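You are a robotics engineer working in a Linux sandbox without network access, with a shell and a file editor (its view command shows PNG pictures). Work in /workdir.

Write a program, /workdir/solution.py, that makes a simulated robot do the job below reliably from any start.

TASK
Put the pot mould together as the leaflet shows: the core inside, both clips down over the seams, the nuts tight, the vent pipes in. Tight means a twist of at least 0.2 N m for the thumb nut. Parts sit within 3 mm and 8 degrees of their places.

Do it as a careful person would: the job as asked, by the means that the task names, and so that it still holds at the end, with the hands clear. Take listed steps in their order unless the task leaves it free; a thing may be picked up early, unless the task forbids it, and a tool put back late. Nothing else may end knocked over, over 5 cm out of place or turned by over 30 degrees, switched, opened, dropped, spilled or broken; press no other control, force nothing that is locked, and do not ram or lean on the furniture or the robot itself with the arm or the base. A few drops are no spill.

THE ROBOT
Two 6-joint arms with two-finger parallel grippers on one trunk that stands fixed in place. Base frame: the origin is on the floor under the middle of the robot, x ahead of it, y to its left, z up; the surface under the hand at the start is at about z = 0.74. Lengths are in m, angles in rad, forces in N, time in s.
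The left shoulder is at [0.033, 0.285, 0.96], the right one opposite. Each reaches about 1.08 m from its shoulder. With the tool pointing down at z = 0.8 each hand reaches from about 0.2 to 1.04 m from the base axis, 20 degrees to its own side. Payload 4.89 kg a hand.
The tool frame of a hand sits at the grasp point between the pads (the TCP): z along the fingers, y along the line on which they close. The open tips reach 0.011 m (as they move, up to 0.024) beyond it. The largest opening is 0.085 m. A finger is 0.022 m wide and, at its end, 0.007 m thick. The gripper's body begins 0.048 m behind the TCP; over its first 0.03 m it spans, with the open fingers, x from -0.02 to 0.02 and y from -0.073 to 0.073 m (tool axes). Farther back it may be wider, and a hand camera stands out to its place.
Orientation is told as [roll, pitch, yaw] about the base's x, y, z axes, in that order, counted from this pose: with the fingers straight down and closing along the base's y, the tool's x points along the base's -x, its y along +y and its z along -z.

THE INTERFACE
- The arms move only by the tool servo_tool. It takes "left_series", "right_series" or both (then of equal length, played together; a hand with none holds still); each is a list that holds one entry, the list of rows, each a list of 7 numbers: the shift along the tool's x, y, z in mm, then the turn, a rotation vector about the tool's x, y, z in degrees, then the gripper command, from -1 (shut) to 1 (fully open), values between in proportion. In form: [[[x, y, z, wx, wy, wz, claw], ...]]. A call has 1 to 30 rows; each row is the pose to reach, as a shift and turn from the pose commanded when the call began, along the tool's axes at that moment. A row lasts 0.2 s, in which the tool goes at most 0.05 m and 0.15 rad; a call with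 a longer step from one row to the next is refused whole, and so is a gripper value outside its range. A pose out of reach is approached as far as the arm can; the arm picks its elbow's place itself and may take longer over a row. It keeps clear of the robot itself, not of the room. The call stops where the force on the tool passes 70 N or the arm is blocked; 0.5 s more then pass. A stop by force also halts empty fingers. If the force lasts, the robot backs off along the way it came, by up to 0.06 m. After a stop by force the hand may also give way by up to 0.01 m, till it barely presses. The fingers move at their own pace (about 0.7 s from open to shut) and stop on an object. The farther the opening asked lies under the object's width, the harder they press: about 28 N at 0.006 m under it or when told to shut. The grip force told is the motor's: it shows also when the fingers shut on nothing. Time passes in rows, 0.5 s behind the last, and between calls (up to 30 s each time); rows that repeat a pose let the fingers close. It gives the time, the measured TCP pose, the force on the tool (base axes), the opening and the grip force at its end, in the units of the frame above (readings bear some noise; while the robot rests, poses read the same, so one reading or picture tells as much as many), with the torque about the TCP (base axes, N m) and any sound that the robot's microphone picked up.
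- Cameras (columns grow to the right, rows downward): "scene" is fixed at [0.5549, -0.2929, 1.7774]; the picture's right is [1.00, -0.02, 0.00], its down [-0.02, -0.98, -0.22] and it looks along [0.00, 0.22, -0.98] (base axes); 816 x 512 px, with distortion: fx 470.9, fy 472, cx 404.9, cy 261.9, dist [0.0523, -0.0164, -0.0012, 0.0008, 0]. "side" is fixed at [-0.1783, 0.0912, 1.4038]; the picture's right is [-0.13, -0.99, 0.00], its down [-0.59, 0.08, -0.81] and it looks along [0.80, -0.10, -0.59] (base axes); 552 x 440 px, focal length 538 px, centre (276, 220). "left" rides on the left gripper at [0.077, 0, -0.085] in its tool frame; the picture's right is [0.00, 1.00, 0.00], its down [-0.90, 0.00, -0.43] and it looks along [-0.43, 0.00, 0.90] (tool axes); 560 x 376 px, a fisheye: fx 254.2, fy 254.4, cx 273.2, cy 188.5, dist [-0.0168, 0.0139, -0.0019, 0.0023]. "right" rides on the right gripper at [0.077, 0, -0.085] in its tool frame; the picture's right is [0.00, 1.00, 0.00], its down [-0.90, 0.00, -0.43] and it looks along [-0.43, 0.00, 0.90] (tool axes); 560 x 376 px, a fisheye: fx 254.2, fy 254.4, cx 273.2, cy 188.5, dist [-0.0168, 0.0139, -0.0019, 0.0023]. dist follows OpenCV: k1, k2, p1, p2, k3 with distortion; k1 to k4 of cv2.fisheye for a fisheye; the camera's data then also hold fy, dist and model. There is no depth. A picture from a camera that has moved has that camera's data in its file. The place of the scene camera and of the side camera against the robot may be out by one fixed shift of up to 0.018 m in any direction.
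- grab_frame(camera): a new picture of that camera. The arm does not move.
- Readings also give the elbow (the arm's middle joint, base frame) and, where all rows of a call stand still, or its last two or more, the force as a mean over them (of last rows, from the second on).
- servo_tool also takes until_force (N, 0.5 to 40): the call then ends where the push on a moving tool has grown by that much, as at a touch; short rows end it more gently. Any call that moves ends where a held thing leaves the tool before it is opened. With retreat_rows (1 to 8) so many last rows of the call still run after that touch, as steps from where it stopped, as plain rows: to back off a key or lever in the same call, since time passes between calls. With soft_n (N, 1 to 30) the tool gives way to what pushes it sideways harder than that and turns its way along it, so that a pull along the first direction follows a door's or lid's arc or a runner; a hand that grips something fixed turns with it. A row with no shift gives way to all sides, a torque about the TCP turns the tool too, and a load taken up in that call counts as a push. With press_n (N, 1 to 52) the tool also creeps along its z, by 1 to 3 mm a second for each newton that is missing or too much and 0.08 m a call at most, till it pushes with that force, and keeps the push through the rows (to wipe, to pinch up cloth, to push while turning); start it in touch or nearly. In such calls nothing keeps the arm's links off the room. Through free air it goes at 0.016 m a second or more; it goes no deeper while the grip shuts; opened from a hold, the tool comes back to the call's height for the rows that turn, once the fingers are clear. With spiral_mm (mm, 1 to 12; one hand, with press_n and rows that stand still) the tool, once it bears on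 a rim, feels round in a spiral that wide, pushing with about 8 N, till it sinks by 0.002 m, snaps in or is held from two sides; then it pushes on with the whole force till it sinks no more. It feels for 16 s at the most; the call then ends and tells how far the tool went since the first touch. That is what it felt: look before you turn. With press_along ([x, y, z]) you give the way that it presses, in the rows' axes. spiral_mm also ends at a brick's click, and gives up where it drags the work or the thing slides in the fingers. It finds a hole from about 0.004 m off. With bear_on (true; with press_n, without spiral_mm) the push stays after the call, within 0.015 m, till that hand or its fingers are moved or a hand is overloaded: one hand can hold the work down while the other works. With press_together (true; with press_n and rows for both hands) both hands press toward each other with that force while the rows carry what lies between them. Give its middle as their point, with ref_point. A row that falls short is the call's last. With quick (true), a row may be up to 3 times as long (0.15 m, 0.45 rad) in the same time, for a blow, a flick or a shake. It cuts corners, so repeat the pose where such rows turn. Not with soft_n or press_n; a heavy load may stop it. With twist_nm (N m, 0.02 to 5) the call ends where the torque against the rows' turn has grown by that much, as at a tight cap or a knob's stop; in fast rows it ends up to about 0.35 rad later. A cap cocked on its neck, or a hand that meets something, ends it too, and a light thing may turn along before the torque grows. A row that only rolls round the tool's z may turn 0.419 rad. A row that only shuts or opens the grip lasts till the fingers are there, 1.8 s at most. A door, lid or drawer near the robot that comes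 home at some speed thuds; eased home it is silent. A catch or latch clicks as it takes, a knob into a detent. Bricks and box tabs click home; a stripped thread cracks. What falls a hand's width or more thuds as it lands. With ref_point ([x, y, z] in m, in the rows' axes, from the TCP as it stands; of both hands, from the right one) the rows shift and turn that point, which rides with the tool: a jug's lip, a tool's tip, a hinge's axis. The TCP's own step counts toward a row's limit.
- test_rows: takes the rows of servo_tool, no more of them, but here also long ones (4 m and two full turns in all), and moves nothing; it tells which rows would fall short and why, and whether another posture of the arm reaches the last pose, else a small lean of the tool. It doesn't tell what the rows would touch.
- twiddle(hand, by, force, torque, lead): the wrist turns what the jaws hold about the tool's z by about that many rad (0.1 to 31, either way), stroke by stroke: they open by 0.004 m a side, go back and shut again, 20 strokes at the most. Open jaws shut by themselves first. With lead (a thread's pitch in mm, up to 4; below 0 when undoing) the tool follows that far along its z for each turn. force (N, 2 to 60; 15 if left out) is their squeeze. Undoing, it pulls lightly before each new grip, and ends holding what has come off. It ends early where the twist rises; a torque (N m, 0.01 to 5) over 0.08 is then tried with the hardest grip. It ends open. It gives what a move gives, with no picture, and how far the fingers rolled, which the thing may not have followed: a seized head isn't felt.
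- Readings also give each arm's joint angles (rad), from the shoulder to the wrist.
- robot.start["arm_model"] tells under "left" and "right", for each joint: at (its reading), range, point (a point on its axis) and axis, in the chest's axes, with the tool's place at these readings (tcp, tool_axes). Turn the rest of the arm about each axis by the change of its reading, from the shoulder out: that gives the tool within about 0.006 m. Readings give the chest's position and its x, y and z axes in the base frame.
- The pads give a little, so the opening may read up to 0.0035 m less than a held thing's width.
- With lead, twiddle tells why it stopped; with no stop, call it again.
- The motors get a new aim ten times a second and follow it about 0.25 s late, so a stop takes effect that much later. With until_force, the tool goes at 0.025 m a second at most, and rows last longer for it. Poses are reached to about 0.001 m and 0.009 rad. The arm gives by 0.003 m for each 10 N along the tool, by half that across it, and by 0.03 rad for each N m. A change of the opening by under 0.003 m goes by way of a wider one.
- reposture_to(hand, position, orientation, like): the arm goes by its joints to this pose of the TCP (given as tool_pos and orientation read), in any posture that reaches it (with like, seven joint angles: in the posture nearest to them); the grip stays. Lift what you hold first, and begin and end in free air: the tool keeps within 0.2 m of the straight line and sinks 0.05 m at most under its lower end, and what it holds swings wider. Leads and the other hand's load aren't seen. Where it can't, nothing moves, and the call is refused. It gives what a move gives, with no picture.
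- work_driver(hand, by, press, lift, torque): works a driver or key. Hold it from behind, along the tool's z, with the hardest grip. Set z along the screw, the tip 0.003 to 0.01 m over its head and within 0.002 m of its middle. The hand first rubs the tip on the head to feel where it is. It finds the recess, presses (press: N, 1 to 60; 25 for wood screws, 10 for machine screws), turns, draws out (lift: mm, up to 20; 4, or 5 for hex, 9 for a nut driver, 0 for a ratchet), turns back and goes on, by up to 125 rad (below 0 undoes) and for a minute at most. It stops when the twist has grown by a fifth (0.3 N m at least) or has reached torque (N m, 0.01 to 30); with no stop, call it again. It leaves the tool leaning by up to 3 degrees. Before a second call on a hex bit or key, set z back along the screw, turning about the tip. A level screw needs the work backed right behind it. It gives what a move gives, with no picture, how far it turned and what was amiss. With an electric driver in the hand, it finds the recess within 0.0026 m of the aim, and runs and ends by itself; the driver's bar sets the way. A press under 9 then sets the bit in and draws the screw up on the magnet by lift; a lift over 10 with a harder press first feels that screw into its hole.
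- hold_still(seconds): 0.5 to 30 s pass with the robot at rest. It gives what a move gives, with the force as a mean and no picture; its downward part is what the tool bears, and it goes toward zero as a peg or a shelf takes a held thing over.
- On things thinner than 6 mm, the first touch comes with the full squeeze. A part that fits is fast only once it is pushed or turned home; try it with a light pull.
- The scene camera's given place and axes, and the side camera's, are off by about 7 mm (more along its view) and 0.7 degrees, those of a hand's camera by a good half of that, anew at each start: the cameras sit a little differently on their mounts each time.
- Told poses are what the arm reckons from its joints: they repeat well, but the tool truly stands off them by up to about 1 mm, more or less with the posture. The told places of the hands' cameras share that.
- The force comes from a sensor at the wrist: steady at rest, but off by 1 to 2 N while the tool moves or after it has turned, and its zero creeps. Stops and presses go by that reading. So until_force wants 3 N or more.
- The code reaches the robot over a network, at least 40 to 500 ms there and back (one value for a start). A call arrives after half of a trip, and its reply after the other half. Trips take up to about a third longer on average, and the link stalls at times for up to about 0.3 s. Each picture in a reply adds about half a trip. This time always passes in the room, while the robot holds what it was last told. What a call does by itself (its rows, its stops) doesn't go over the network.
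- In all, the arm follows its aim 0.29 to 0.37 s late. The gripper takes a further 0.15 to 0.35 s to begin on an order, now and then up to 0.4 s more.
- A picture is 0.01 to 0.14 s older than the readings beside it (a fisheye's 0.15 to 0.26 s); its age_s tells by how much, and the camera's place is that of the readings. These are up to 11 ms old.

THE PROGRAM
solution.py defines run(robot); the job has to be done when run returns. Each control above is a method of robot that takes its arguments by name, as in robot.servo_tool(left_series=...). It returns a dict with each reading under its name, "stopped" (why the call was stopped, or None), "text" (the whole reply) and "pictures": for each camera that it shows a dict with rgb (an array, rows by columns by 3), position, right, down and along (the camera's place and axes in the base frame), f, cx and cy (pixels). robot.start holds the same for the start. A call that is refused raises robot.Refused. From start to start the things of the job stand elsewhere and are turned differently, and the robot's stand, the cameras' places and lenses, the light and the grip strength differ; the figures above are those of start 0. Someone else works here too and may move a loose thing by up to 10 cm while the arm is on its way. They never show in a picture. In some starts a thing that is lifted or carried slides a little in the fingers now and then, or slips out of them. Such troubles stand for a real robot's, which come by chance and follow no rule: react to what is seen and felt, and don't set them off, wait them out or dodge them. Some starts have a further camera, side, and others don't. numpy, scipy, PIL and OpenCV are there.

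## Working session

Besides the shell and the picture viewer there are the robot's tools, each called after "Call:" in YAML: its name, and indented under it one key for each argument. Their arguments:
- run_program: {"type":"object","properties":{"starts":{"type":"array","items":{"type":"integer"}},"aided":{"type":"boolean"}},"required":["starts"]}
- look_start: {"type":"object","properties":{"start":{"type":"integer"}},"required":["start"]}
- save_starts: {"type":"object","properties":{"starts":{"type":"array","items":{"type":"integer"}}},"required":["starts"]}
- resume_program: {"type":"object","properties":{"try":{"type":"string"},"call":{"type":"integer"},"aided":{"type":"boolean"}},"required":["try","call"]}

Start 0 reads:
time: 0.0
left_tool_pos: [0.5654, 0.1812, 1.0237]
left_orientation: [0.0, 0.0, 0.0]
left_force: [0.0, 0.0, 0.0]
left_ft_torque: [0.0, 0.0, 0.0]
left_gripper_width: 0.0851
left_grasp_force: 0.1
left_joint angles: [0.199, 0.161, 0.0, 1.705, 1.866, 1.571, 0.199]
left_elbow: [0.1248, 0.4, 1.38]
right_tool_pos: [0.5241, -0.1973, 1.0966]
right_orientation: [-0.002, 0.002, 0.002]
right_force: [0.0, 0.0, 0.0]
right_ft_torque: [0.0, 0.0, 0.0]
right_gripper_width: 0.0851
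right_grasp_force: 0.1
right_joint angles: [0.185, 0.019, 0.0, 1.67, 1.688, 1.571, 0.183]
right_elbow: [0.0672, -0.4119, 1.385]
chest position: [-0.0001, 0.0002, 0.96]
chest axes: [[1.0, 0.0, 0.0], [0.0, 1.0, 0.0], [0.0, 0.0, 1.0]]
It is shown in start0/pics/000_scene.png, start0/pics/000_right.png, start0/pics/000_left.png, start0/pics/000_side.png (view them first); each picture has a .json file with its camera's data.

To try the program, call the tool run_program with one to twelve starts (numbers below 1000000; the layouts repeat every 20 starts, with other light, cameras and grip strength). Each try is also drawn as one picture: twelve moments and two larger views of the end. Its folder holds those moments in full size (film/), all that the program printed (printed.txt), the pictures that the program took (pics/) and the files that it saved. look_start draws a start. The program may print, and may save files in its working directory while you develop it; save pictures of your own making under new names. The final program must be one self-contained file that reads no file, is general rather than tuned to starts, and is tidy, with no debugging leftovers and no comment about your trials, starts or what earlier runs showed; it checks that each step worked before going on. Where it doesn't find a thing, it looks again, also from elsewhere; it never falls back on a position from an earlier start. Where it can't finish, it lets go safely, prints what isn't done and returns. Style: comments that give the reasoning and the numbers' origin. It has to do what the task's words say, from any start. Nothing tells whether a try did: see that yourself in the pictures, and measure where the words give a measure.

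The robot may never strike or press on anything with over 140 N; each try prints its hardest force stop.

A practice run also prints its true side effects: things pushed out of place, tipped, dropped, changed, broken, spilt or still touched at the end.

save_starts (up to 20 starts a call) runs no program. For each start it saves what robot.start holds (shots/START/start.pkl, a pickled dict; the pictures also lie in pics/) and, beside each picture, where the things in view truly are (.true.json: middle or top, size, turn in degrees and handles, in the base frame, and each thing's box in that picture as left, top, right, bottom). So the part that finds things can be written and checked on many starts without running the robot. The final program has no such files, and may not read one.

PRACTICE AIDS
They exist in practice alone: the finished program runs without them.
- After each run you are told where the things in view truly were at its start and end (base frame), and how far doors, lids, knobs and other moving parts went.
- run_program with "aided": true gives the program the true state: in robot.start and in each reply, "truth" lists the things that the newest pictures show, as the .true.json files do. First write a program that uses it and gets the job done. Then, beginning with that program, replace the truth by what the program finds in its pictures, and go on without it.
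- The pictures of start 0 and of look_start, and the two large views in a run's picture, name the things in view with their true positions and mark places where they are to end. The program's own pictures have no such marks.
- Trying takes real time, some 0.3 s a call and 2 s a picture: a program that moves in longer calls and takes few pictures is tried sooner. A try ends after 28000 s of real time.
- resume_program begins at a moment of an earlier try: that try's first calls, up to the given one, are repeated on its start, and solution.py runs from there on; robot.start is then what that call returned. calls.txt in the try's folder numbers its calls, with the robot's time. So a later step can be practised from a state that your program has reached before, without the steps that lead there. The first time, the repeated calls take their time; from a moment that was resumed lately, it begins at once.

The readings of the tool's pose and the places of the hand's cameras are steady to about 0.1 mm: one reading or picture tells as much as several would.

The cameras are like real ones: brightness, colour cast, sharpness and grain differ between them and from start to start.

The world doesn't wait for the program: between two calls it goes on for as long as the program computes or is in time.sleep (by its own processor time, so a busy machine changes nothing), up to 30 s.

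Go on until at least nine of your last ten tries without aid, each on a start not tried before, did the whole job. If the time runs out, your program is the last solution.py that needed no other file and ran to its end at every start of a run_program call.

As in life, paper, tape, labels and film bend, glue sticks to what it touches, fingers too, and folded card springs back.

```bash
cd /workdir; ls -laR . | head -50; cat start0/pics/*.json; nproc; free -g; python3 -V; pip list 2>/dev/null
```

```text
.:
total 16
drwxr-xr-x  4 agent agent 4096 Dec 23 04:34 .
drwxr-xr-x 22 root  root  4096 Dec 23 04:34 ..
drwxr-xr-x  2 agent agent 4096 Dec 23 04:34 pics
drwxr-xr-x  3 agent agent 4096 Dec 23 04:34 start0

./pics:
total 8
drwxr-xr-x 2 agent agent 4096 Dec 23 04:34 .
drwxr-xr-x 4 agent agent 4096 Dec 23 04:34 ..

./start0:
total 12
drwxr-xr-x 3 agent agent 4096 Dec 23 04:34 .
drwxr-xr-x 4 agent agent 4096 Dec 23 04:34 ..
drwxr-xr-x 2 agent agent 4096 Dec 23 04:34 pics

./start0/pics:
total 1596
drwxr-xr-x 2 agent agent   4096 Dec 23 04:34 .
drwxr-xr-x 3 agent agent   4096 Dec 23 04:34 ..
-rw-r--r-- 1 agent agent    272 Jan  1  1970 000_left.json
-rw-r--r-- 1 agent agent 311560 Jan  1  1970 000_left.png
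-rw-r--r-- 1 agent agent    273 Jan  1  1970 000_right.json
-rw-r--r-- 1 agent agent 295668 Jan  1  1970 000_right.png
-rw-r--r-- 1 agent agent    278 Jan  1  1970 000_scene.json
-rw-r--r-- 1 agent agent 585271 Jan  1  1970 000_scene.png
-rw-r--r-- 1 agent agent    197 Jan  1  1970 000_side.json
-rw-r--r-- 1 agent agent 407702 Jan  1  1970 000_side.png
{"position": [0.4898, 0.1815, 1.1083], "right": [-0.0007, 1.0, 0.0009], "down": [0.9027, 0.0001, 0.4304], "along": [0.4304, 0.0012, -0.9027], "f": 254.2, "cx": 273.2, "cy": 188.5, "fy": 254.4, "dist": [-0.0168, 0.0139, -0.0019, 0.0023], "model": "fisheye", "age_s": 0.177}{"position": [0.4485, -0.1982, 1.1813], "right": [-0.0015, 1.0, 0.0001], "down": [0.9028, 0.0012, 0.4299], "along": [0.4299, 0.0007, -0.9028], "f": 254.2, "cx": 273.2, "cy": 188.5, "fy": 254.4, "dist": [-0.0168, 0.0139, -0.0019, 0.0023], "model": "fisheye", "age_s": 0.192}{"position": [0.5549, -0.2929, 1.7774], "right": [0.9998, -0.0204, 0.0], "down": [-0.0199, -0.9761, -0.2164], "along": [0.0044, 0.2163, -0.9763], "f": 470.9, "cx": 404.9, "cy": 261.9, "fy": 472.0, "dist": [0.0523, -0.0164, -0.0012, 0.0008, 0], "model": "radial", "age_s": 0.025}{"position": [-0.1783, 0.0912, 1.4038], "right": [-0.1277, -0.9918, 0.0], "down": [-0.5861, 0.0755, -0.8067], "along": [0.8001, -0.103, -0.591], "f": 538.2, "cx": 276.0, "cy": 220.0, "age_s": 0.02}2
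               total        used        free      shared  buff/cache   available
Mem:               3           0           3           0           0           3
Swap:              0           0           0
Python 3.13.15
```

View /workdir/start0/pics/000_scene.png

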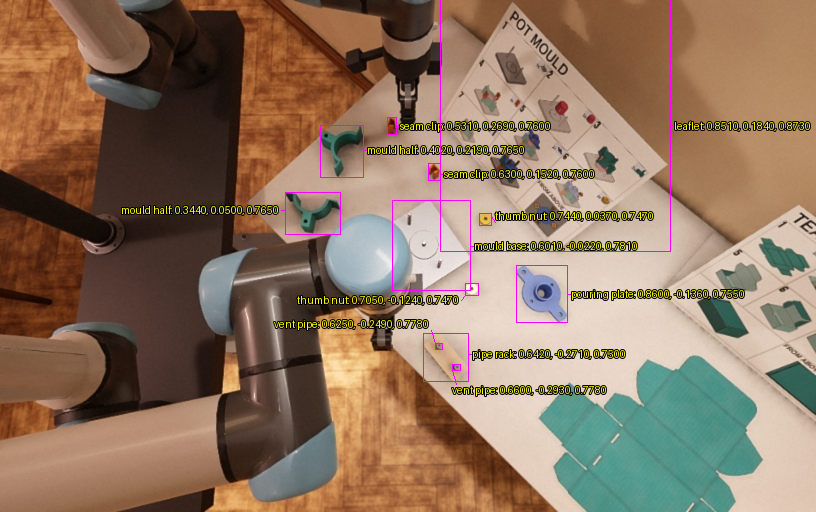

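View /workdir/start0/pics/000_right.png

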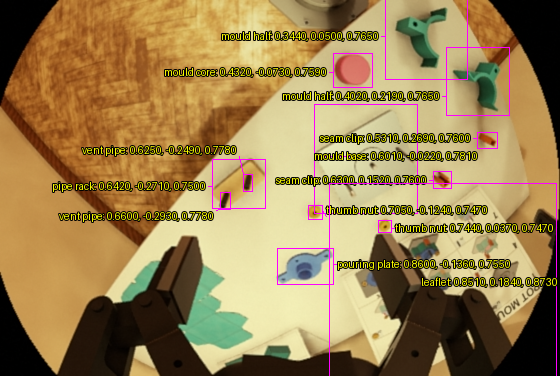

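View /workdir/start0/pics/000_left.png

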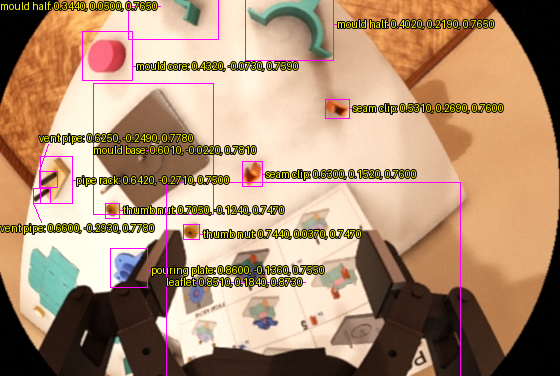

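View /workdir/start0/pics/000_side.png

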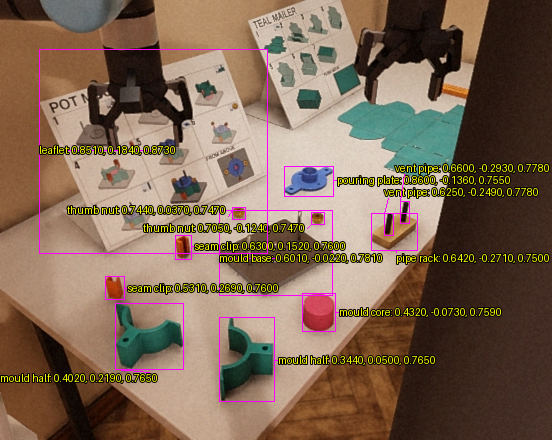

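Call:
save_starts:
  starts: [0,1,2,3,4,5,6,7,8,9,10,11,12,13,14,15,16,17,18,19]

```text
shots/0: start.pkl, pics/000_scene.true.json, pics/000_right.true.json, pics/000_left.true.json, pics/000_side.true.json
shots/1: start.pkl, pics/000_scene.true.json, pics/000_right.true.json, pics/000_left.true.json, pics/000_side.true.json
shots/2: start.pkl, pics/000_scene.true.json, pics/000_right.true.json, pics/000_left.true.json, pics/000_side.true.json
shots/3: start.pkl, pics/000_scene.true.json, pics/000_right.true.json, pics/000_left.true.json, pics/000_side.true.json
shots/4: start.pkl, pics/000_scene.true.json, pics/000_right.true.json, pics/000_left.true.json, pics/000_side.true.json
shots/5: start.pkl, pics/000_scene.true.json, pics/000_right.true.json, pics/000_left.true.json, pics/000_side.true.json
shots/6: start.pkl, pics/000_scene.true.json, pics/000_right.true.json, pics/000_left.true.json, pics/000_side.true.json
shots/7: start.pkl, pics/000_scene.true.json, pics/000_right.true.json, pics/000_left.true.json, pics/000_side.true.json
shots/8: start.pkl, pics/000_scene.true.json, pics/000_right.true.json, pics/000_left.true.json, pics/000_side.true.json
shots/9: start.pkl, pics/000_scene.true.json, pics/000_right.true.json, pics/000_left.true.json, pics/000_side.true.json
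shots/10: start.pkl, pics/000_scene.true.json, pics/000_right.true.json, pics/000_left.true.json, pics/000_side.true.json
shots/11: start.pkl, pics/000_scene.true.json, pics/000_right.true.json, pics/000_left.true.json, pics/000_side.true.json
shots/12: start.pkl, pics/000_scene.true.json, pics/000_right.true.json, pics/000_left.true.json, pics/000_side.true.json
shots/13: start.pkl, pics/000_scene.true.json, pics/000_right.true.json, pics/000_left.true.json, pics/000_side.true.json
shots/14: start.pkl, pics/000_scene.true.json, pics/000_right.true.json, pics/000_left.true.json, pics/000_side.true.json
shots/15: start.pkl, pics/000_scene.true.json, pics/000_right.true.json, pics/000_left.true.json, pics/000_side.true.json
shots/16: start.pkl, pics/000_scene.true.json, pics/000_right.true.json, pics/000_left.true.json, pics/000_side.true.json
shots/17: start.pkl, pics/000_scene.true.json, pics/000_right.true.json, pics/000_left.true.json, pics/000_side.true.json
shots/18: start.pkl, pics/000_scene.true.json, pics/000_right.true.json, pics/000_left.true.json, pics/000_side.true.json
shots/19: start.pkl, pics/000_scene.true.json, pics/000_right.true.json, pics/000_left.true.json, pics/000_side.true.json
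```

```bash
cd /workdir; cat > show_starts.py <<'E'
import pickle, json, numpy as np, os, cv2
for s in range(20):
    d=pickle.load(open(f'shots/{s}/start.pkl','rb'))
    if s==0:
        for k,v in d.items():
            if k!='pictures': print(k,':',v)
    th={}
    for c in d['pictures']:
        for t in json.load(open(f'shots/{s}/pics/000_{c}.true.json'))['things']:
            th[(t['name'],tuple(t['centre']))]=t
    print('---',s,list(d['pictures']),d['left_tool_pos'],d['right_tool_pos'],d['chest position'] if 'chest position' in d else None, d['pictures']['scene']['position'],d['pictures']['scene']['rgb'].shape,d['pictures']['scene']['f'],d['pictures']['left']['rgb'].shape,d['pictures']['left']['f'])
    for k in sorted(th): print('   ',k[0],th[k]['centre'],th[k]['size'],th[k]['yaw'])
E
python3 show_starts.py
```

```text
stopped : None
text : time: 0.0
left_tool_pos: [0.5654, 0.1812, 1.0237]
left_orientation: [0.0, 0.0, 0.0]
left_force: [0.0, 0.0, 0.0]
left_ft_torque: [0.0, 0.0, 0.0]
left_gripper_width: 0.0851
left_grasp_force: 0.1
left_joint angles: [0.199, 0.161, 0.0, 1.705, 1.866, 1.571, 0.199]
left_elbow: [0.1248, 0.4, 1.38]
right_tool_pos: [0.5241, -0.1973, 1.0966]
right_orientation: [-0.002, 0.002, 0.002]
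right_force: [0.0, 0.0, 0.0]
right_ft_torque: [0.0, 0.0, 0.0]
right_gripper_width: 0.0851
right_grasp_force: 0.1
right_joint angles: [0.185, 0.019, 0.0, 1.67, 1.688, 1.571, 0.183]
right_elbow: [0.0672, -0.4119, 1.385]
chest position: [-0.0001, 0.0002, 0.96]
chest axes: [[1.0, 0.0, 0.0], [0.0, 1.0, 0.0], [0.0, 0.0, 1.0]]
time : 0.0
left_tool_pos : [0.5654, 0.1812, 1.0237]
left_orientation : [0.0, 0.0, 0.0]
left_force : [0.0, 0.0, 0.0]
left_ft_torque : [0.0, 0.0, 0.0]
left_gripper_width : 0.0851
left_grasp_force : 0.1
left_joint angles : [0.199, 0.161, 0.0, 1.705, 1.866, 1.571, 0.199]
left_elbow : [0.1248, 0.4, 1.38]
right_tool_pos : [0.5241, -0.1973, 1.0966]
right_orientation : [-0.002, 0.002, 0.002]
right_force : [0.0, 0.0, 0.0]
right_ft_torque : [0.0, 0.0, 0.0]
right_gripper_width : 0.0851
right_grasp_force : 0.1
right_joint angles : [0.185, 0.019, 0.0, 1.67, 1.688, 1.571, 0.183]
right_elbow : [0.0672, -0.4119, 1.385]
chest position : [-0.0001, 0.0002, 0.96]
chest axes : [[1.0, 0.0, 0.0], [0.0, 1.0, 0.0], [0.0, 0.0, 1.0]]
arm_model : {'left': {'at': [0.19897, 0.1604, 0.0, 1.70501, 1.86506, 1.57045, 0.19984], 'range': [[-2.96706, 2.96706], [-1.65806, 1.95477], [0.0, 0.0], [0.03491, 2.86234], [-1.15192, 4.76475], [-2.96706, 2.96706], [-3.05433, 3.05433]], 'point': [[0.06, 0.42, 0.0], [0.0327, 0.2847, 0.0], [0.0327, 0.2847, 0.0], [0.1252, 0.3997, 0.4195], [0.4929, 0.3256, 0.3057], [0.4678, 0.2011, 0.3057], [0.5657, 0.1813, 0.2056]], 'axis': [[0.0, 0.0, -1.0], [0.1977, 0.9803, 0.0], [0.0, 0.0, 0.0], [0.1977, 0.9803, 0.0], [-0.1977, -0.9803, 0.0], [0.9803, -0.1977, -0.0004], [0.0004, 0.0003, 1.0]], 'slides': [False, False, False, False, False, False, False], 'tcp': [0.5657, 0.1812, 0.0636], 'tool_axes': [[-1.0, -0.0008, 0.0004], [-0.0008, 1.0, -0.0003], [-0.0004, -0.0003, -1.0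]]}, 'right': {'at': [0.18431, 0.0192, 0.0, 1.67011, 1.68791, 1.57167, 0.18256], 'range': [[-2.96706, 2.96706], [-1.65806, 1.95477], [0.0, 0.0], [0.03491, 2.86234], [-1.15192, 4.76475], [-2.96706, 2.96706], [-3.05433, 3.05433]], 'point': [[0.06, -0.42, 0.0], [0.0347, -0.2843, 0.0], [0.0347, -0.2843, 0.0], [0.0667, -0.4116, 0.4249], [0.4494, -0.3403, 0.3786], [0.4261, -0.2155, 0.3786], [0.5243, -0.1972, 0.2785]], 'axis': [[0.0, 0.0, 1.0], [-0.1832, 0.9831, 0.0], [0.0, 0.0, 0.0], [-0.1832, 0.9831, 0.0], [0.1832, -0.9831, 0.0], [-0.9831, -0.1832, 0.0012], [-0.0011, -0.001, -1.0]], 'slides': [False, False, False, False, False, False, False], 'tcp': [0.5242, -0.1974, 0.1364], 'tool_axes': [[-1.0, -0.0018, 0.0011], [-0.0018, 1.0, -0.001], [-0.0011, -0.001, -1.0]]}}
--- 0 ['scene', 'right', 'left', 'side'] [0.5654, 0.1812, 1.0237] [0.5241, -0.1973, 1.0966] [-0.0001, 0.0002, 0.96] [ 0.5549 -0.2929  1.7774] (512, 816, 3) 470.9 (376, 560, 3) 254.2
    leaflet [0.851, 0.184, 0.873] [0.42, 0.193, 0.265] -54.0
    mould base [0.601, -0.022, 0.781] [0.17, 0.144, 0.083] -58.0
    mould core [0.432, -0.073, 0.759] [0.054, 0.054, 0.038] -157.0
    mould half [0.344, 0.05, 0.765] [0.072, 0.118, 0.05] -101.0
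    mould half [0.402, 0.219, 0.765] [0.072, 0.118, 0.05] 150.0
    pipe rack [0.642, -0.271, 0.75] [0.1, 0.044, 0.02] -51.0
    pouring plate [0.86, -0.136, 0.755] [0.146, 0.082, 0.03] 127.0
    seam clip [0.531, 0.269, 0.76] [0.022, 0.015, 0.04] 72.0
    seam clip [0.63, 0.152, 0.76] [0.022, 0.015, 0.04] -52.0
    thumb nut [0.705, -0.124, 0.747] [0.027, 0.027, 0.015] -74.0
    thumb nut [0.744, 0.037, 0.747] [0.027, 0.027, 0.015] -14.0
    vent pipe [0.625, -0.249, 0.778] [0.012, 0.012, 0.053] 129.0
    vent pipe [0.66, -0.293, 0.778] [0.012, 0.012, 0.053] 129.0
--- 1 ['scene', 'right', 'left', 'side'] [0.6905, 0.2822, 1.0044] [0.6375, -0.3213, 1.061] [0.0001, 0.0001, 0.9599] [0.1746 0.0651 1.7286] (512, 816, 3) 499.2 (376, 560, 3) 254.2
    leaflet [0.813, -0.061, 0.873] [0.42, 0.193, 0.265] -83.0
    mould base [0.514, -0.017, 0.781] [0.17, 0.144, 0.083] -90.0
    mould core [0.429, 0.129, 0.759] [0.054, 0.054, 0.038] 29.0
    mould half [0.429, 0.268, 0.765] [0.072, 0.118, 0.05] -21.0
    mould half [0.644, 0.301, 0.765] [0.072, 0.118, 0.05] -105.0
    pipe rack [0.43, -0.234, 0.75] [0.1, 0.044, 0.02] -111.0
    pouring plate [0.595, -0.227, 0.755] [0.146, 0.082, 0.03] -104.0
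    seam clip [0.377, -0.019, 0.76] [0.022, 0.015, 0.04] -97.0
    seam clip [0.53, 0.111, 0.76] [0.022, 0.015, 0.04] 11.0Traceback (most recent call last):
  File "/workdir/show_starts.py", line 12, in <module>
    for k in sorted(th): print('   ',k[0],th[k]['centre'],th[k]['size'],th[k]['yaw'])
                                                          ~~~~~^^^^^^^^
KeyError: 'size'
```

```bash
cd /workdir; cat > show_starts.py <<'E'
import pickle, json, numpy as np, os, cv2
for s in range(20):
    d=pickle.load(open(f'shots/{s}/start.pkl','rb'))
    th={}
    for c in d['pictures']:
        for t in json.load(open(f'shots/{s}/pics/000_{c}.true.json'))['things']:
            if 'size' in t: th[(t['name'],tuple(t['centre']))]=t
            elif s==1: print(t)
    print('---',s,list(d['pictures']),d['left_tool_pos'],d['right_tool_pos'], d['pictures']['scene']['position'],d['pictures']['scene']['f'],d['pictures']['left']['f'])
    print('  '+'; '.join(f"{k[0].split()[-1]} {th[k]['centre'][0]:.2f},{th[k]['centre'][1]:.2f},{th[k]['yaw']:.0f}" for k in sorted(th)))
    for k in th: 
        if (k[0],tuple(th[k]['size']),th[k]['centre'][2]) not in globals().setdefault('seen',set()):
            seen.add((k[0],tuple(th[k]['size']),th[k]['centre'][2])); print('     NEW',th[k])
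E
python3 show_starts.py
```

```text
--- 0 ['scene', 'right', 'left', 'side'] [0.5654, 0.1812, 1.0237] [0.5241, -0.1973, 1.0966] [ 0.5549 -0.2929  1.7774] 470.9 254.2
  leaflet 0.85,0.18,-54; base 0.60,-0.02,-58; core 0.43,-0.07,-157; half 0.34,0.05,-101; half 0.40,0.22,150; rack 0.64,-0.27,-51; plate 0.86,-0.14,127; clip 0.53,0.27,72; clip 0.63,0.15,-52; nut 0.70,-0.12,-74; nut 0.74,0.04,-14; pipe 0.62,-0.25,129; pipe 0.66,-0.29,129
     NEW {'name': 'mould base', 'centre': [0.601, -0.022, 0.781], 'size': [0.17, 0.144, 0.083], 'yaw': -58.0, 'tilt': 0, 'foot_top_z': [0.74, 0.823], 'box': [219, 210, 332, 295]}
     NEW {'name': 'mould core', 'centre': [0.432, -0.073, 0.759], 'size': [0.054, 0.054, 0.038], 'yaw': -157.0, 'tilt': 0, 'foot_top_z': [0.74, 0.778], 'box': [302, 293, 335, 331]}
     NEW {'name': 'mould half', 'centre': [0.402, 0.219, 0.765], 'size': [0.072, 0.118, 0.05], 'yaw': 150.0, 'tilt': 0, 'foot_top_z': [0.74, 0.79], 'box': [115, 303, 183, 369]}
     NEW {'name': 'seam clip', 'centre': [0.63, 0.152, 0.76], 'size': [0.022, 0.015, 0.04], 'yaw': -52.0, 'tilt': 0, 'foot_top_z': [0.74, 0.78], 'box': [175, 235, 191, 259]}
     NEW {'name': 'pouring plate', 'centre': [0.86, -0.136, 0.755], 'size': [0.146, 0.082, 0.03], 'yaw': 127.0, 'tilt': 0, 'foot_top_z': [0.74, 0.77], 'box': [284, 166, 333, 196]}
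     NEW {'name': 'vent pipe', 'centre': [0.625, -0.249, 0.778], 'size': [0.012, 0.012, 0.053], 'yaw': 129.0, 'tilt': 0, 'foot_top_z': [0.752, 0.805], 'box': [384, 213, 393, 235]}
     NEW {'name': 'thumb nut', 'centre': [0.705, -0.124, 0.747], 'size': [0.027, 0.027, 0.015], 'yaw': -74.0, 'tilt': 0, 'foot_top_z': [0.74, 0.755], 'box': [311, 212, 324, 224]}
     NEW {'name': 'leaflet', 'centre': [0.851, 0.184, 0.873], 'size': [0.42, 0.193, 0.265], 'yaw': -54.0, 'tilt': 0, 'foot_top_z': [0.74, 1.005], 'box': [39, 49, 267, 253]}
     NEW {'name': 'pipe rack', 'centre': [0.642, -0.271, 0.75], 'size': [0.1, 0.044, 0.02], 'yaw': -51.0, 'tilt': 0, 'foot_top_z': [0.74, 0.76], 'box': [371, 213, 417, 250]}
{'name': 'teal mailer left lid wing', 'centre': [0.632, -0.54, 0.741], 'handles': [[0.643, -0.517, 0.741]], 'moves': 'turns', 'axis': [1.0, 0.0, 0.0], 'pivot': [0.63, -0.563, 0.741], 'now': 0.0, 'shut_open': [90.0, 0.0], 'box': [573, 111, 613, 149]}
{'name': 'teal mailer left inner wall', 'centre': [0.457, -0.451, 0.741], 'handles': [[0.457, -0.427, 0.741]], 'moves': 'turns', 'axis': [1.0, 0.0, 0.0], 'pivot': [0.457, -0.482, 0.741], 'now': 0.0, 'shut_open': [90.0, 0.0], 'box': [566, 186, 615, 238]}
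{'name': 'teal mailer left back ear', 'centre': [0.544, -0.53, 0.741], 'handles': [[0.54, -0.51, 0.741]], 'moves': 'turns', 'axis': [1.0, 0.0, 0.0], 'pivot': [0.546, -0.555, 0.741], 'now': 0.0, 'shut_open': [90.0, 0.0], 'box': [591, 151, 622, 180]}
{'name': 'teal mailer left lid wing', 'centre': [0.632, -0.54, 0.741], 'handles': [[0.643, -0.517, 0.741]], 'moves': 'turns', 'axis': [1.0, 0.0, 0.0], 'pivot': [0.63, -0.563, 0.741], 'now': 0.0, 'shut_open': [90.0, 0.0], 'box': [128, 93, 169, 153]}
{'name': 'teal mailer left inner wall', 'centre': [0.457, -0.451, 0.741], 'handles': [[0.457, -0.427, 0.741]], 'moves': 'turns', 'axis': [1.0, 0.0, 0.0], 'pivot': [0.457, -0.482, 0.741], 'now': 0.0, 'shut_open': [90.0, 0.0], 'box': [158, -16, 219, 53]}
{'name': 'teal mailer left back ear', 'centre': [0.544, -0.53, 0.741], 'handles': [[0.54, -0.51, 0.741]], 'moves': 'turns', 'axis': [1.0, 0.0, 0.0], 'pivot': [0.546, -0.555, 0.741], 'now': 0.0, 'shut_open': [90.0, 0.0], 'box': [128, 55, 166, 95]}
{'name': 'teal mailer left lid wing', 'centre': [0.632, -0.54, 0.741], 'handles': [[0.643, -0.517, 0.741]], 'moves': 'turns', 'axis': [1.0, 0.0, 0.0], 'pivot': [0.63, -0.563, 0.741], 'now': 0.0, 'shut_open': [90.0, 0.0]}
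{'name': 'teal mailer left inner wall', 'centre': [0.457, -0.451, 0.741], 'handles': [[0.457, -0.427, 0.741]], 'moves': 'turns', 'axis': [1.0, 0.0, 0.0], 'pivot': [0.457, -0.482, 0.741], 'now': 0.0, 'shut_open': [90.0, 0.0]}
{'name': 'teal mailer left back ear', 'centre': [0.544, -0.53, 0.741], 'handles': [[0.54, -0.51, 0.741]], 'moves': 'turns', 'axis': [1.0, 0.0, 0.0], 'pivot': [0.546, -0.555, 0.741], 'now': 0.0, 'shut_open': [90.0, 0.0]}
{'name': 'teal mailer left lid wing', 'centre': [0.632, -0.54, 0.741], 'handles': [[0.643, -0.517, 0.741]], 'moves': 'turns', 'axis': [1.0, 0.0, 0.0], 'pivot': [0.63, -0.563, 0.741], 'now': 0.0, 'shut_open': [90.0, 0.0], 'box': [409, 392, 448, 424]}
{'name': 'teal mailer left inner wall', 'centre': [0.457, -0.451, 0.741], 'handles': [[0.457, -0.427, 0.741]], 'moves': 'turns', 'axis': [1.0, 0.0, 0.0], 'pivot': [0.457, -0.482, 0.741], 'now': 0.0, 'shut_open': [90.0, 0.0], 'box': [320, 382, 369, 419]}
{'name': 'teal mailer left back ear', 'centre': [0.544, -0.53, 0.741], 'handles': [[0.54, -0.51, 0.741]], 'moves': 'turns', 'axis': [1.0, 0.0, 0.0], 'pivot': [0.546, -0.555, 0.741], 'now': 0.0, 'shut_open': [90.0, 0.0], 'box': [376, 405, 407, 431]}
--- 1 ['scene', 'right', 'left', 'side'] [0.6905, 0.2822, 1.0044] [0.6375, -0.3213, 1.061] [0.1746 0.0651 1.7286] 499.2 254.2
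  leaflet 0.81,-0.06,-83; base 0.51,-0.02,-90; core 0.43,0.13,29; half 0.43,0.27,-21; half 0.64,0.30,-105; rack 0.43,-0.23,-111; plate 0.59,-0.23,-104; clip 0.38,-0.02,-97; clip 0.53,0.11,11; nut 0.33,-0.19,-87; nut 0.39,-0.13,-109; pipe 0.42,-0.26,69; pipe 0.44,-0.21,69
--- 2 ['scene', 'right', 'left', 'side'] [0.5923, 0.1849, 1.0558] [0.5884, -0.2946, 1.1012] [0.1152 0.0116 1.8059] 688.3 254.2
  leaflet 0.74,0.04,-92; base 0.46,-0.03,-91; core 0.53,0.18,0; half 0.33,0.28,11; half 0.51,0.28,-108; rack 0.47,-0.20,-94; plate 0.59,-0.28,76; clip 0.33,0.07,9; clip 0.60,0.03,-168; nut 0.29,-0.18,-114; nut 0.37,0.11,-48; pipe 0.47,-0.23,86; pipe 0.47,-0.18,86
--- 3 ['scene', 'right', 'left', 'side'] [0.5502, 0.103, 1.095] [0.5962, -0.428, 1.0447] [ 0.0487 -0.2292  2.0378] 688.3 254.2
  base 0.56,-0.11,178; core 0.53,0.22,-77; half 0.40,0.17,-29; half 0.40,0.03,-178; rack 0.42,-0.33,-69; plate 0.59,-0.29,-103; clip 0.43,-0.12,-98; clip 0.65,0.11,76; nut 0.38,-0.10,68; nut 0.43,-0.18,-23; pipe 0.41,-0.31,111; pipe 0.43,-0.36,111
--- 4 ['scene', 'right', 'left', 'side'] [0.6387, 0.256, 1.0533] [0.6328, -0.2362, 1.0462] [ 0.3739 -0.1064  1.7397] 493.9 254.2
  leaflet 0.87,0.19,-43; base 0.60,0.00,-138; core 0.58,0.19,27; half 0.38,0.09,-36; half 0.49,0.28,94; rack 0.69,-0.13,-48; plate 0.79,-0.05,-45; clip 0.67,0.18,87; clip 0.74,0.05,95; nut 0.57,-0.13,-51; nut 0.88,-0.14,42; pipe 0.67,-0.10,132; pipe 0.71,-0.15,132
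--- 5 ['scene', 'right', 'left', 'side'] [0.6536, 0.3761, 1.0912] [0.6936, -0.2723, 1.0007] [ 0.2713 -0.1124  1.8033] 543.3 254.2
  base 0.66,0.01,89; core 0.48,0.04,-76; half 0.41,0.34,176; half 0.58,0.28,111; plate 0.68,-0.24,109; clip 0.48,0.21,37; clip 0.70,0.16,71; nut 0.39,0.05,130; nut 0.55,0.17,-65; pipe 0.49,-0.12,74; pipe 0.51,-0.06,74
--- 6 ['scene', 'right', 'left', 'side'] [0.6932, 0.3196, 1.0042] [0.6863, -0.3798, 1.0295] [ 0.4904 -0.2535  1.7319] 537.3 254.2
  base 0.69,-0.05,22; core 0.86,0.15,-94; half 0.67,0.20,127; half 0.83,0.27,-81; rack 0.63,-0.25,-86; plate 0.83,-0.26,-75; clip 0.54,0.03,80; clip 0.58,0.08,-179; nut 0.54,-0.10,5; nut 0.85,-0.05,-33; pipe 0.63,-0.22,94; pipe 0.63,-0.28,94
--- 7 ['scene', 'right', 'left', 'side'] [0.5568, 0.0611, 1.0328] [0.5897, -0.5327, 1.0292] [ 0.1887 -0.0265  1.7587] 430.6 254.2
  leaflet 0.73,-0.07,-82; leaflet 0.79,-0.75,-90; base 0.36,-0.15,-8; core 0.49,-0.01,-17; half 0.34,0.12,-13; half 0.47,0.12,-18; plate 0.59,-0.41,-4; clip 0.53,-0.12,-10; clip 0.57,0.08,36; nut 0.33,-0.37,153; nut 0.56,-0.17,143; pipe 0.43,-0.34,64; pipe 0.45,-0.29,64
--- 8 ['scene', 'right', 'left', 'side'] [0.5397, 0.1514, 1.1017] [0.6777, -0.2975, 1.075] [ 0.3189 -0.0559  1.8069] 472.7 254.2
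  leaflet 0.80,-0.18,-88; base 0.43,-0.03,5; core 0.37,0.15,23; half 0.41,0.27,47; half 0.59,0.17,-8; rack 0.56,-0.19,-79; plate 0.36,-0.20,-11; clip 0.39,0.09,-81; clip 0.65,-0.13,-52; nut 0.46,-0.36,4; nut 0.48,-0.25,131; pipe 0.55,-0.16,101; pipe 0.56,-0.21,101
--- 9 ['scene', 'right', 'left', 'side'] [0.5342, 0.1687, 1.1049] [0.5655, -0.2832, 1.0188] [ 0.2144 -0.2321  1.7293] 545.1 254.2
  leaflet 0.75,0.04,-94; base 0.38,0.01,179; core 0.34,-0.19,-128; half 0.34,0.23,4; half 0.49,0.17,52; rack 0.44,-0.17,-109; plate 0.55,-0.17,-84; clip 0.35,0.14,-126; clip 0.53,0.06,37; nut 0.42,-0.35,104; nut 0.47,-0.32,81; pipe 0.43,-0.20,71; pipe 0.45,-0.14,71
--- 10 ['scene', 'right', 'left', 'side'] [0.7036, 0.2479, 1.01] [0.5213, -0.2056, 1.0897] [ 0.1354 -0.0171  1.7713] 678.2 254.2
  leaflet 0.79,0.07,-91; base 0.56,0.02,-88; core 0.38,0.11,78; half 0.39,0.25,-9; half 0.55,0.32,150; rack 0.47,-0.18,-78; plate 0.60,-0.25,-69; clip 0.35,0.04,-89; clip 0.40,-0.01,102; nut 0.36,-0.14,12; nut 0.46,-0.27,172; pipe 0.46,-0.15,102; pipe 0.47,-0.20,102
--- 11 ['scene', 'right', 'left', 'side'] [0.6804, 0.3524, 1.0742] [0.5318, -0.1768, 1.0301] [ 0.0744 -0.0394  1.7945] 436.2 254.2
  leaflet 0.70,0.09,-94; base 0.40,0.04,-88; core 0.43,0.17,6; half 0.33,0.33,-61; half 0.50,0.29,139; rack 0.29,-0.14,-121; plate 0.57,-0.23,-61; clip 0.33,0.23,-109; clip 0.56,0.09,45; nut 0.24,0.03,154; nut 0.27,0.10,-140; pipe 0.27,-0.17,59; pipe 0.30,-0.12,59
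--- 12 ['scene', 'right', 'left', 'side'] [0.6559, 0.4071, 1.0573] [0.5573, -0.0594, 1.0689] [0.211  0.3758 1.7791] 528.2 254.2
  leaflet 0.76,0.15,-88; base 0.51,0.09,80; core 0.41,0.25,70; half 0.36,0.38,-15; half 0.53,0.39,81; rack 0.34,-0.05,-117; plate 0.56,-0.23,20; clip 0.34,0.16,-131; clip 0.55,0.31,0; nut 0.34,0.10,140; nut 0.61,-0.08,173; pipe 0.33,-0.07,63; pipe 0.35,-0.02,63
--- 13 ['scene', 'right', 'left', 'side'] [0.6415, 0.3201, 1.0509] [0.6287, -0.2505, 1.0966] [ 0.1985 -0.039   1.7281] 569.1 254.2
  leaflet 0.79,0.02,-92; base 0.40,0.01,95; core 0.54,0.16,-23; half 0.39,0.31,-77; half 0.39,0.18,-80; rack 0.43,-0.18,-89; plate 0.56,-0.20,93; clip 0.29,0.15,-51; clip 0.29,0.23,114; nut 0.29,-0.01,-10; nut 0.29,-0.16,-92; pipe 0.43,-0.21,91; pipe 0.43,-0.16,91
--- 14 ['scene', 'right', 'left', 'side'] [0.5384, 0.1565, 1.0581] [0.6762, -0.2812, 1.0386] [ 0.214  -0.171   1.7014] 674.1 254.2
  leaflet 0.83,-0.01,-86; base 0.51,0.01,-88; core 0.36,0.07,-81; half 0.42,0.25,-118; half 0.67,0.31,119; rack 0.43,-0.19,-83; plate 0.61,-0.20,84; clip 0.40,-0.10,-66; clip 0.59,0.15,63; nut 0.36,-0.03,-84; nut 0.44,-0.28,-67; pipe 0.43,-0.16,97; pipe 0.43,-0.22,97
--- 15 ['scene', 'right', 'left', 'side'] [0.473, 0.0331, 1.1073] [0.5658, -0.357, 1.0486] [ 0.6812 -0.0402  1.7739] 501.9 254.2
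  base 0.59,-0.09,-83; core 0.42,-0.17,122; half 0.45,0.13,-75; half 0.62,0.17,98; rack 0.51,-0.34,-94; plate 0.66,-0.38,110; clip 0.43,0.21,-10; clip 0.59,-0.26,-79; nut 0.43,-0.31,-136; nut 0.45,0.01,-64; pipe 0.50,-0.36,86; pipe 0.51,-0.31,86
--- 16 ['scene', 'right', 'left', 'side'] [0.6367, 0.2282, 1.014] [0.5073, -0.3522, 1.0137] [ 0.0276 -0.159   2.0971] 688.3 254.2
  leaflet 0.79,0.02,-96; base 0.37,-0.01,58; core 0.32,0.24,94; half 0.55,0.28,-35; half 0.61,0.02,-179; plate 0.57,-0.33,-176; clip 0.46,0.18,-9; clip 0.61,-0.11,-107; nut 0.35,-0.19,139; nut 0.42,-0.24,-130; pipe 0.53,-0.14,89; pipe 0.54,-0.09,89
--- 17 ['scene', 'right', 'left', 'side'] [0.5734, 0.2905, 1.1051] [0.5412, -0.1463, 1.1] [ 0.265  -0.0491  1.7365] 436.1 254.2
  leaflet 0.79,0.29,-47; base 0.62,0.07,-60; core 0.65,-0.22,-161; half 0.32,0.15,130; half 0.45,0.24,75; plate 0.86,-0.15,41; clip 0.49,0.03,162; clip 0.53,0.33,115; nut 0.50,-0.04,127; nut 0.63,-0.12,-13; pipe 0.81,0.01,103; pipe 0.82,-0.05,103
--- 18 ['scene', 'right', 'left', 'side'] [0.5329, 0.173, 1.0909] [0.5597, -0.3422, 1.0739] [ 0.222  -0.0204  1.7929] 500.3 254.2
  base 0.52,-0.01,-81; core 0.40,-0.20,-168; half 0.38,0.19,-179; half 0.54,0.16,-102; rack 0.57,-0.19,-90; plate 0.65,-0.37,82; clip 0.34,-0.09,-160; clip 0.47,-0.15,-111; nut 0.34,-0.35,118; nut 0.42,-0.28,-140; pipe 0.57,-0.22,90; pipe 0.57,-0.17,90
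--- 19 ['scene', 'right', 'left', 'side'] [0.5027, 0.2492, 1.1045] [0.647, -0.3078, 1.06] [0.1665 0.1651 1.7457] 452.7 254.2
  base 0.46,0.01,-5; core 0.39,0.21,-103; half 0.41,0.32,-96; half 0.55,0.32,5; rack 0.46,-0.15,-69; plate 0.59,-0.24,-83; clip 0.47,0.23,133; clip 0.51,0.12,-125; nut 0.37,-0.19,-138; nut 0.58,0.15,118; pipe 0.45,-0.12,111; pipe 0.47,-0.17,111
```

```bash
cd /workdir; mkdir -p v; cat > mont.py <<'E'
import cv2, numpy as np, sys
def mont(ims, cols, out):
    h=max(i.shape[0] for i in ims); w=max(i.shape[1] for i in ims)
    rows=(len(ims)+cols-1)//cols
    M=np.zeros((rows*h,cols*w,3),np.uint8)
    for k,i in enumerate(ims):
        M[(k//cols)*h:(k//cols)*h+i.shape[0],(k%cols)*w:(k%cols)*w+i.shape[1]]=i
    cv2.imwrite(out,M)
E
python3 -c "
from mont import *
for a in range(0,20,4):
    mont([cv2.imread(f'shots/{s}/pics/000_scene.png') for s in range(a,a+4)],2,f'v/sc{a}.png')
"
```

```text
(no output)
```

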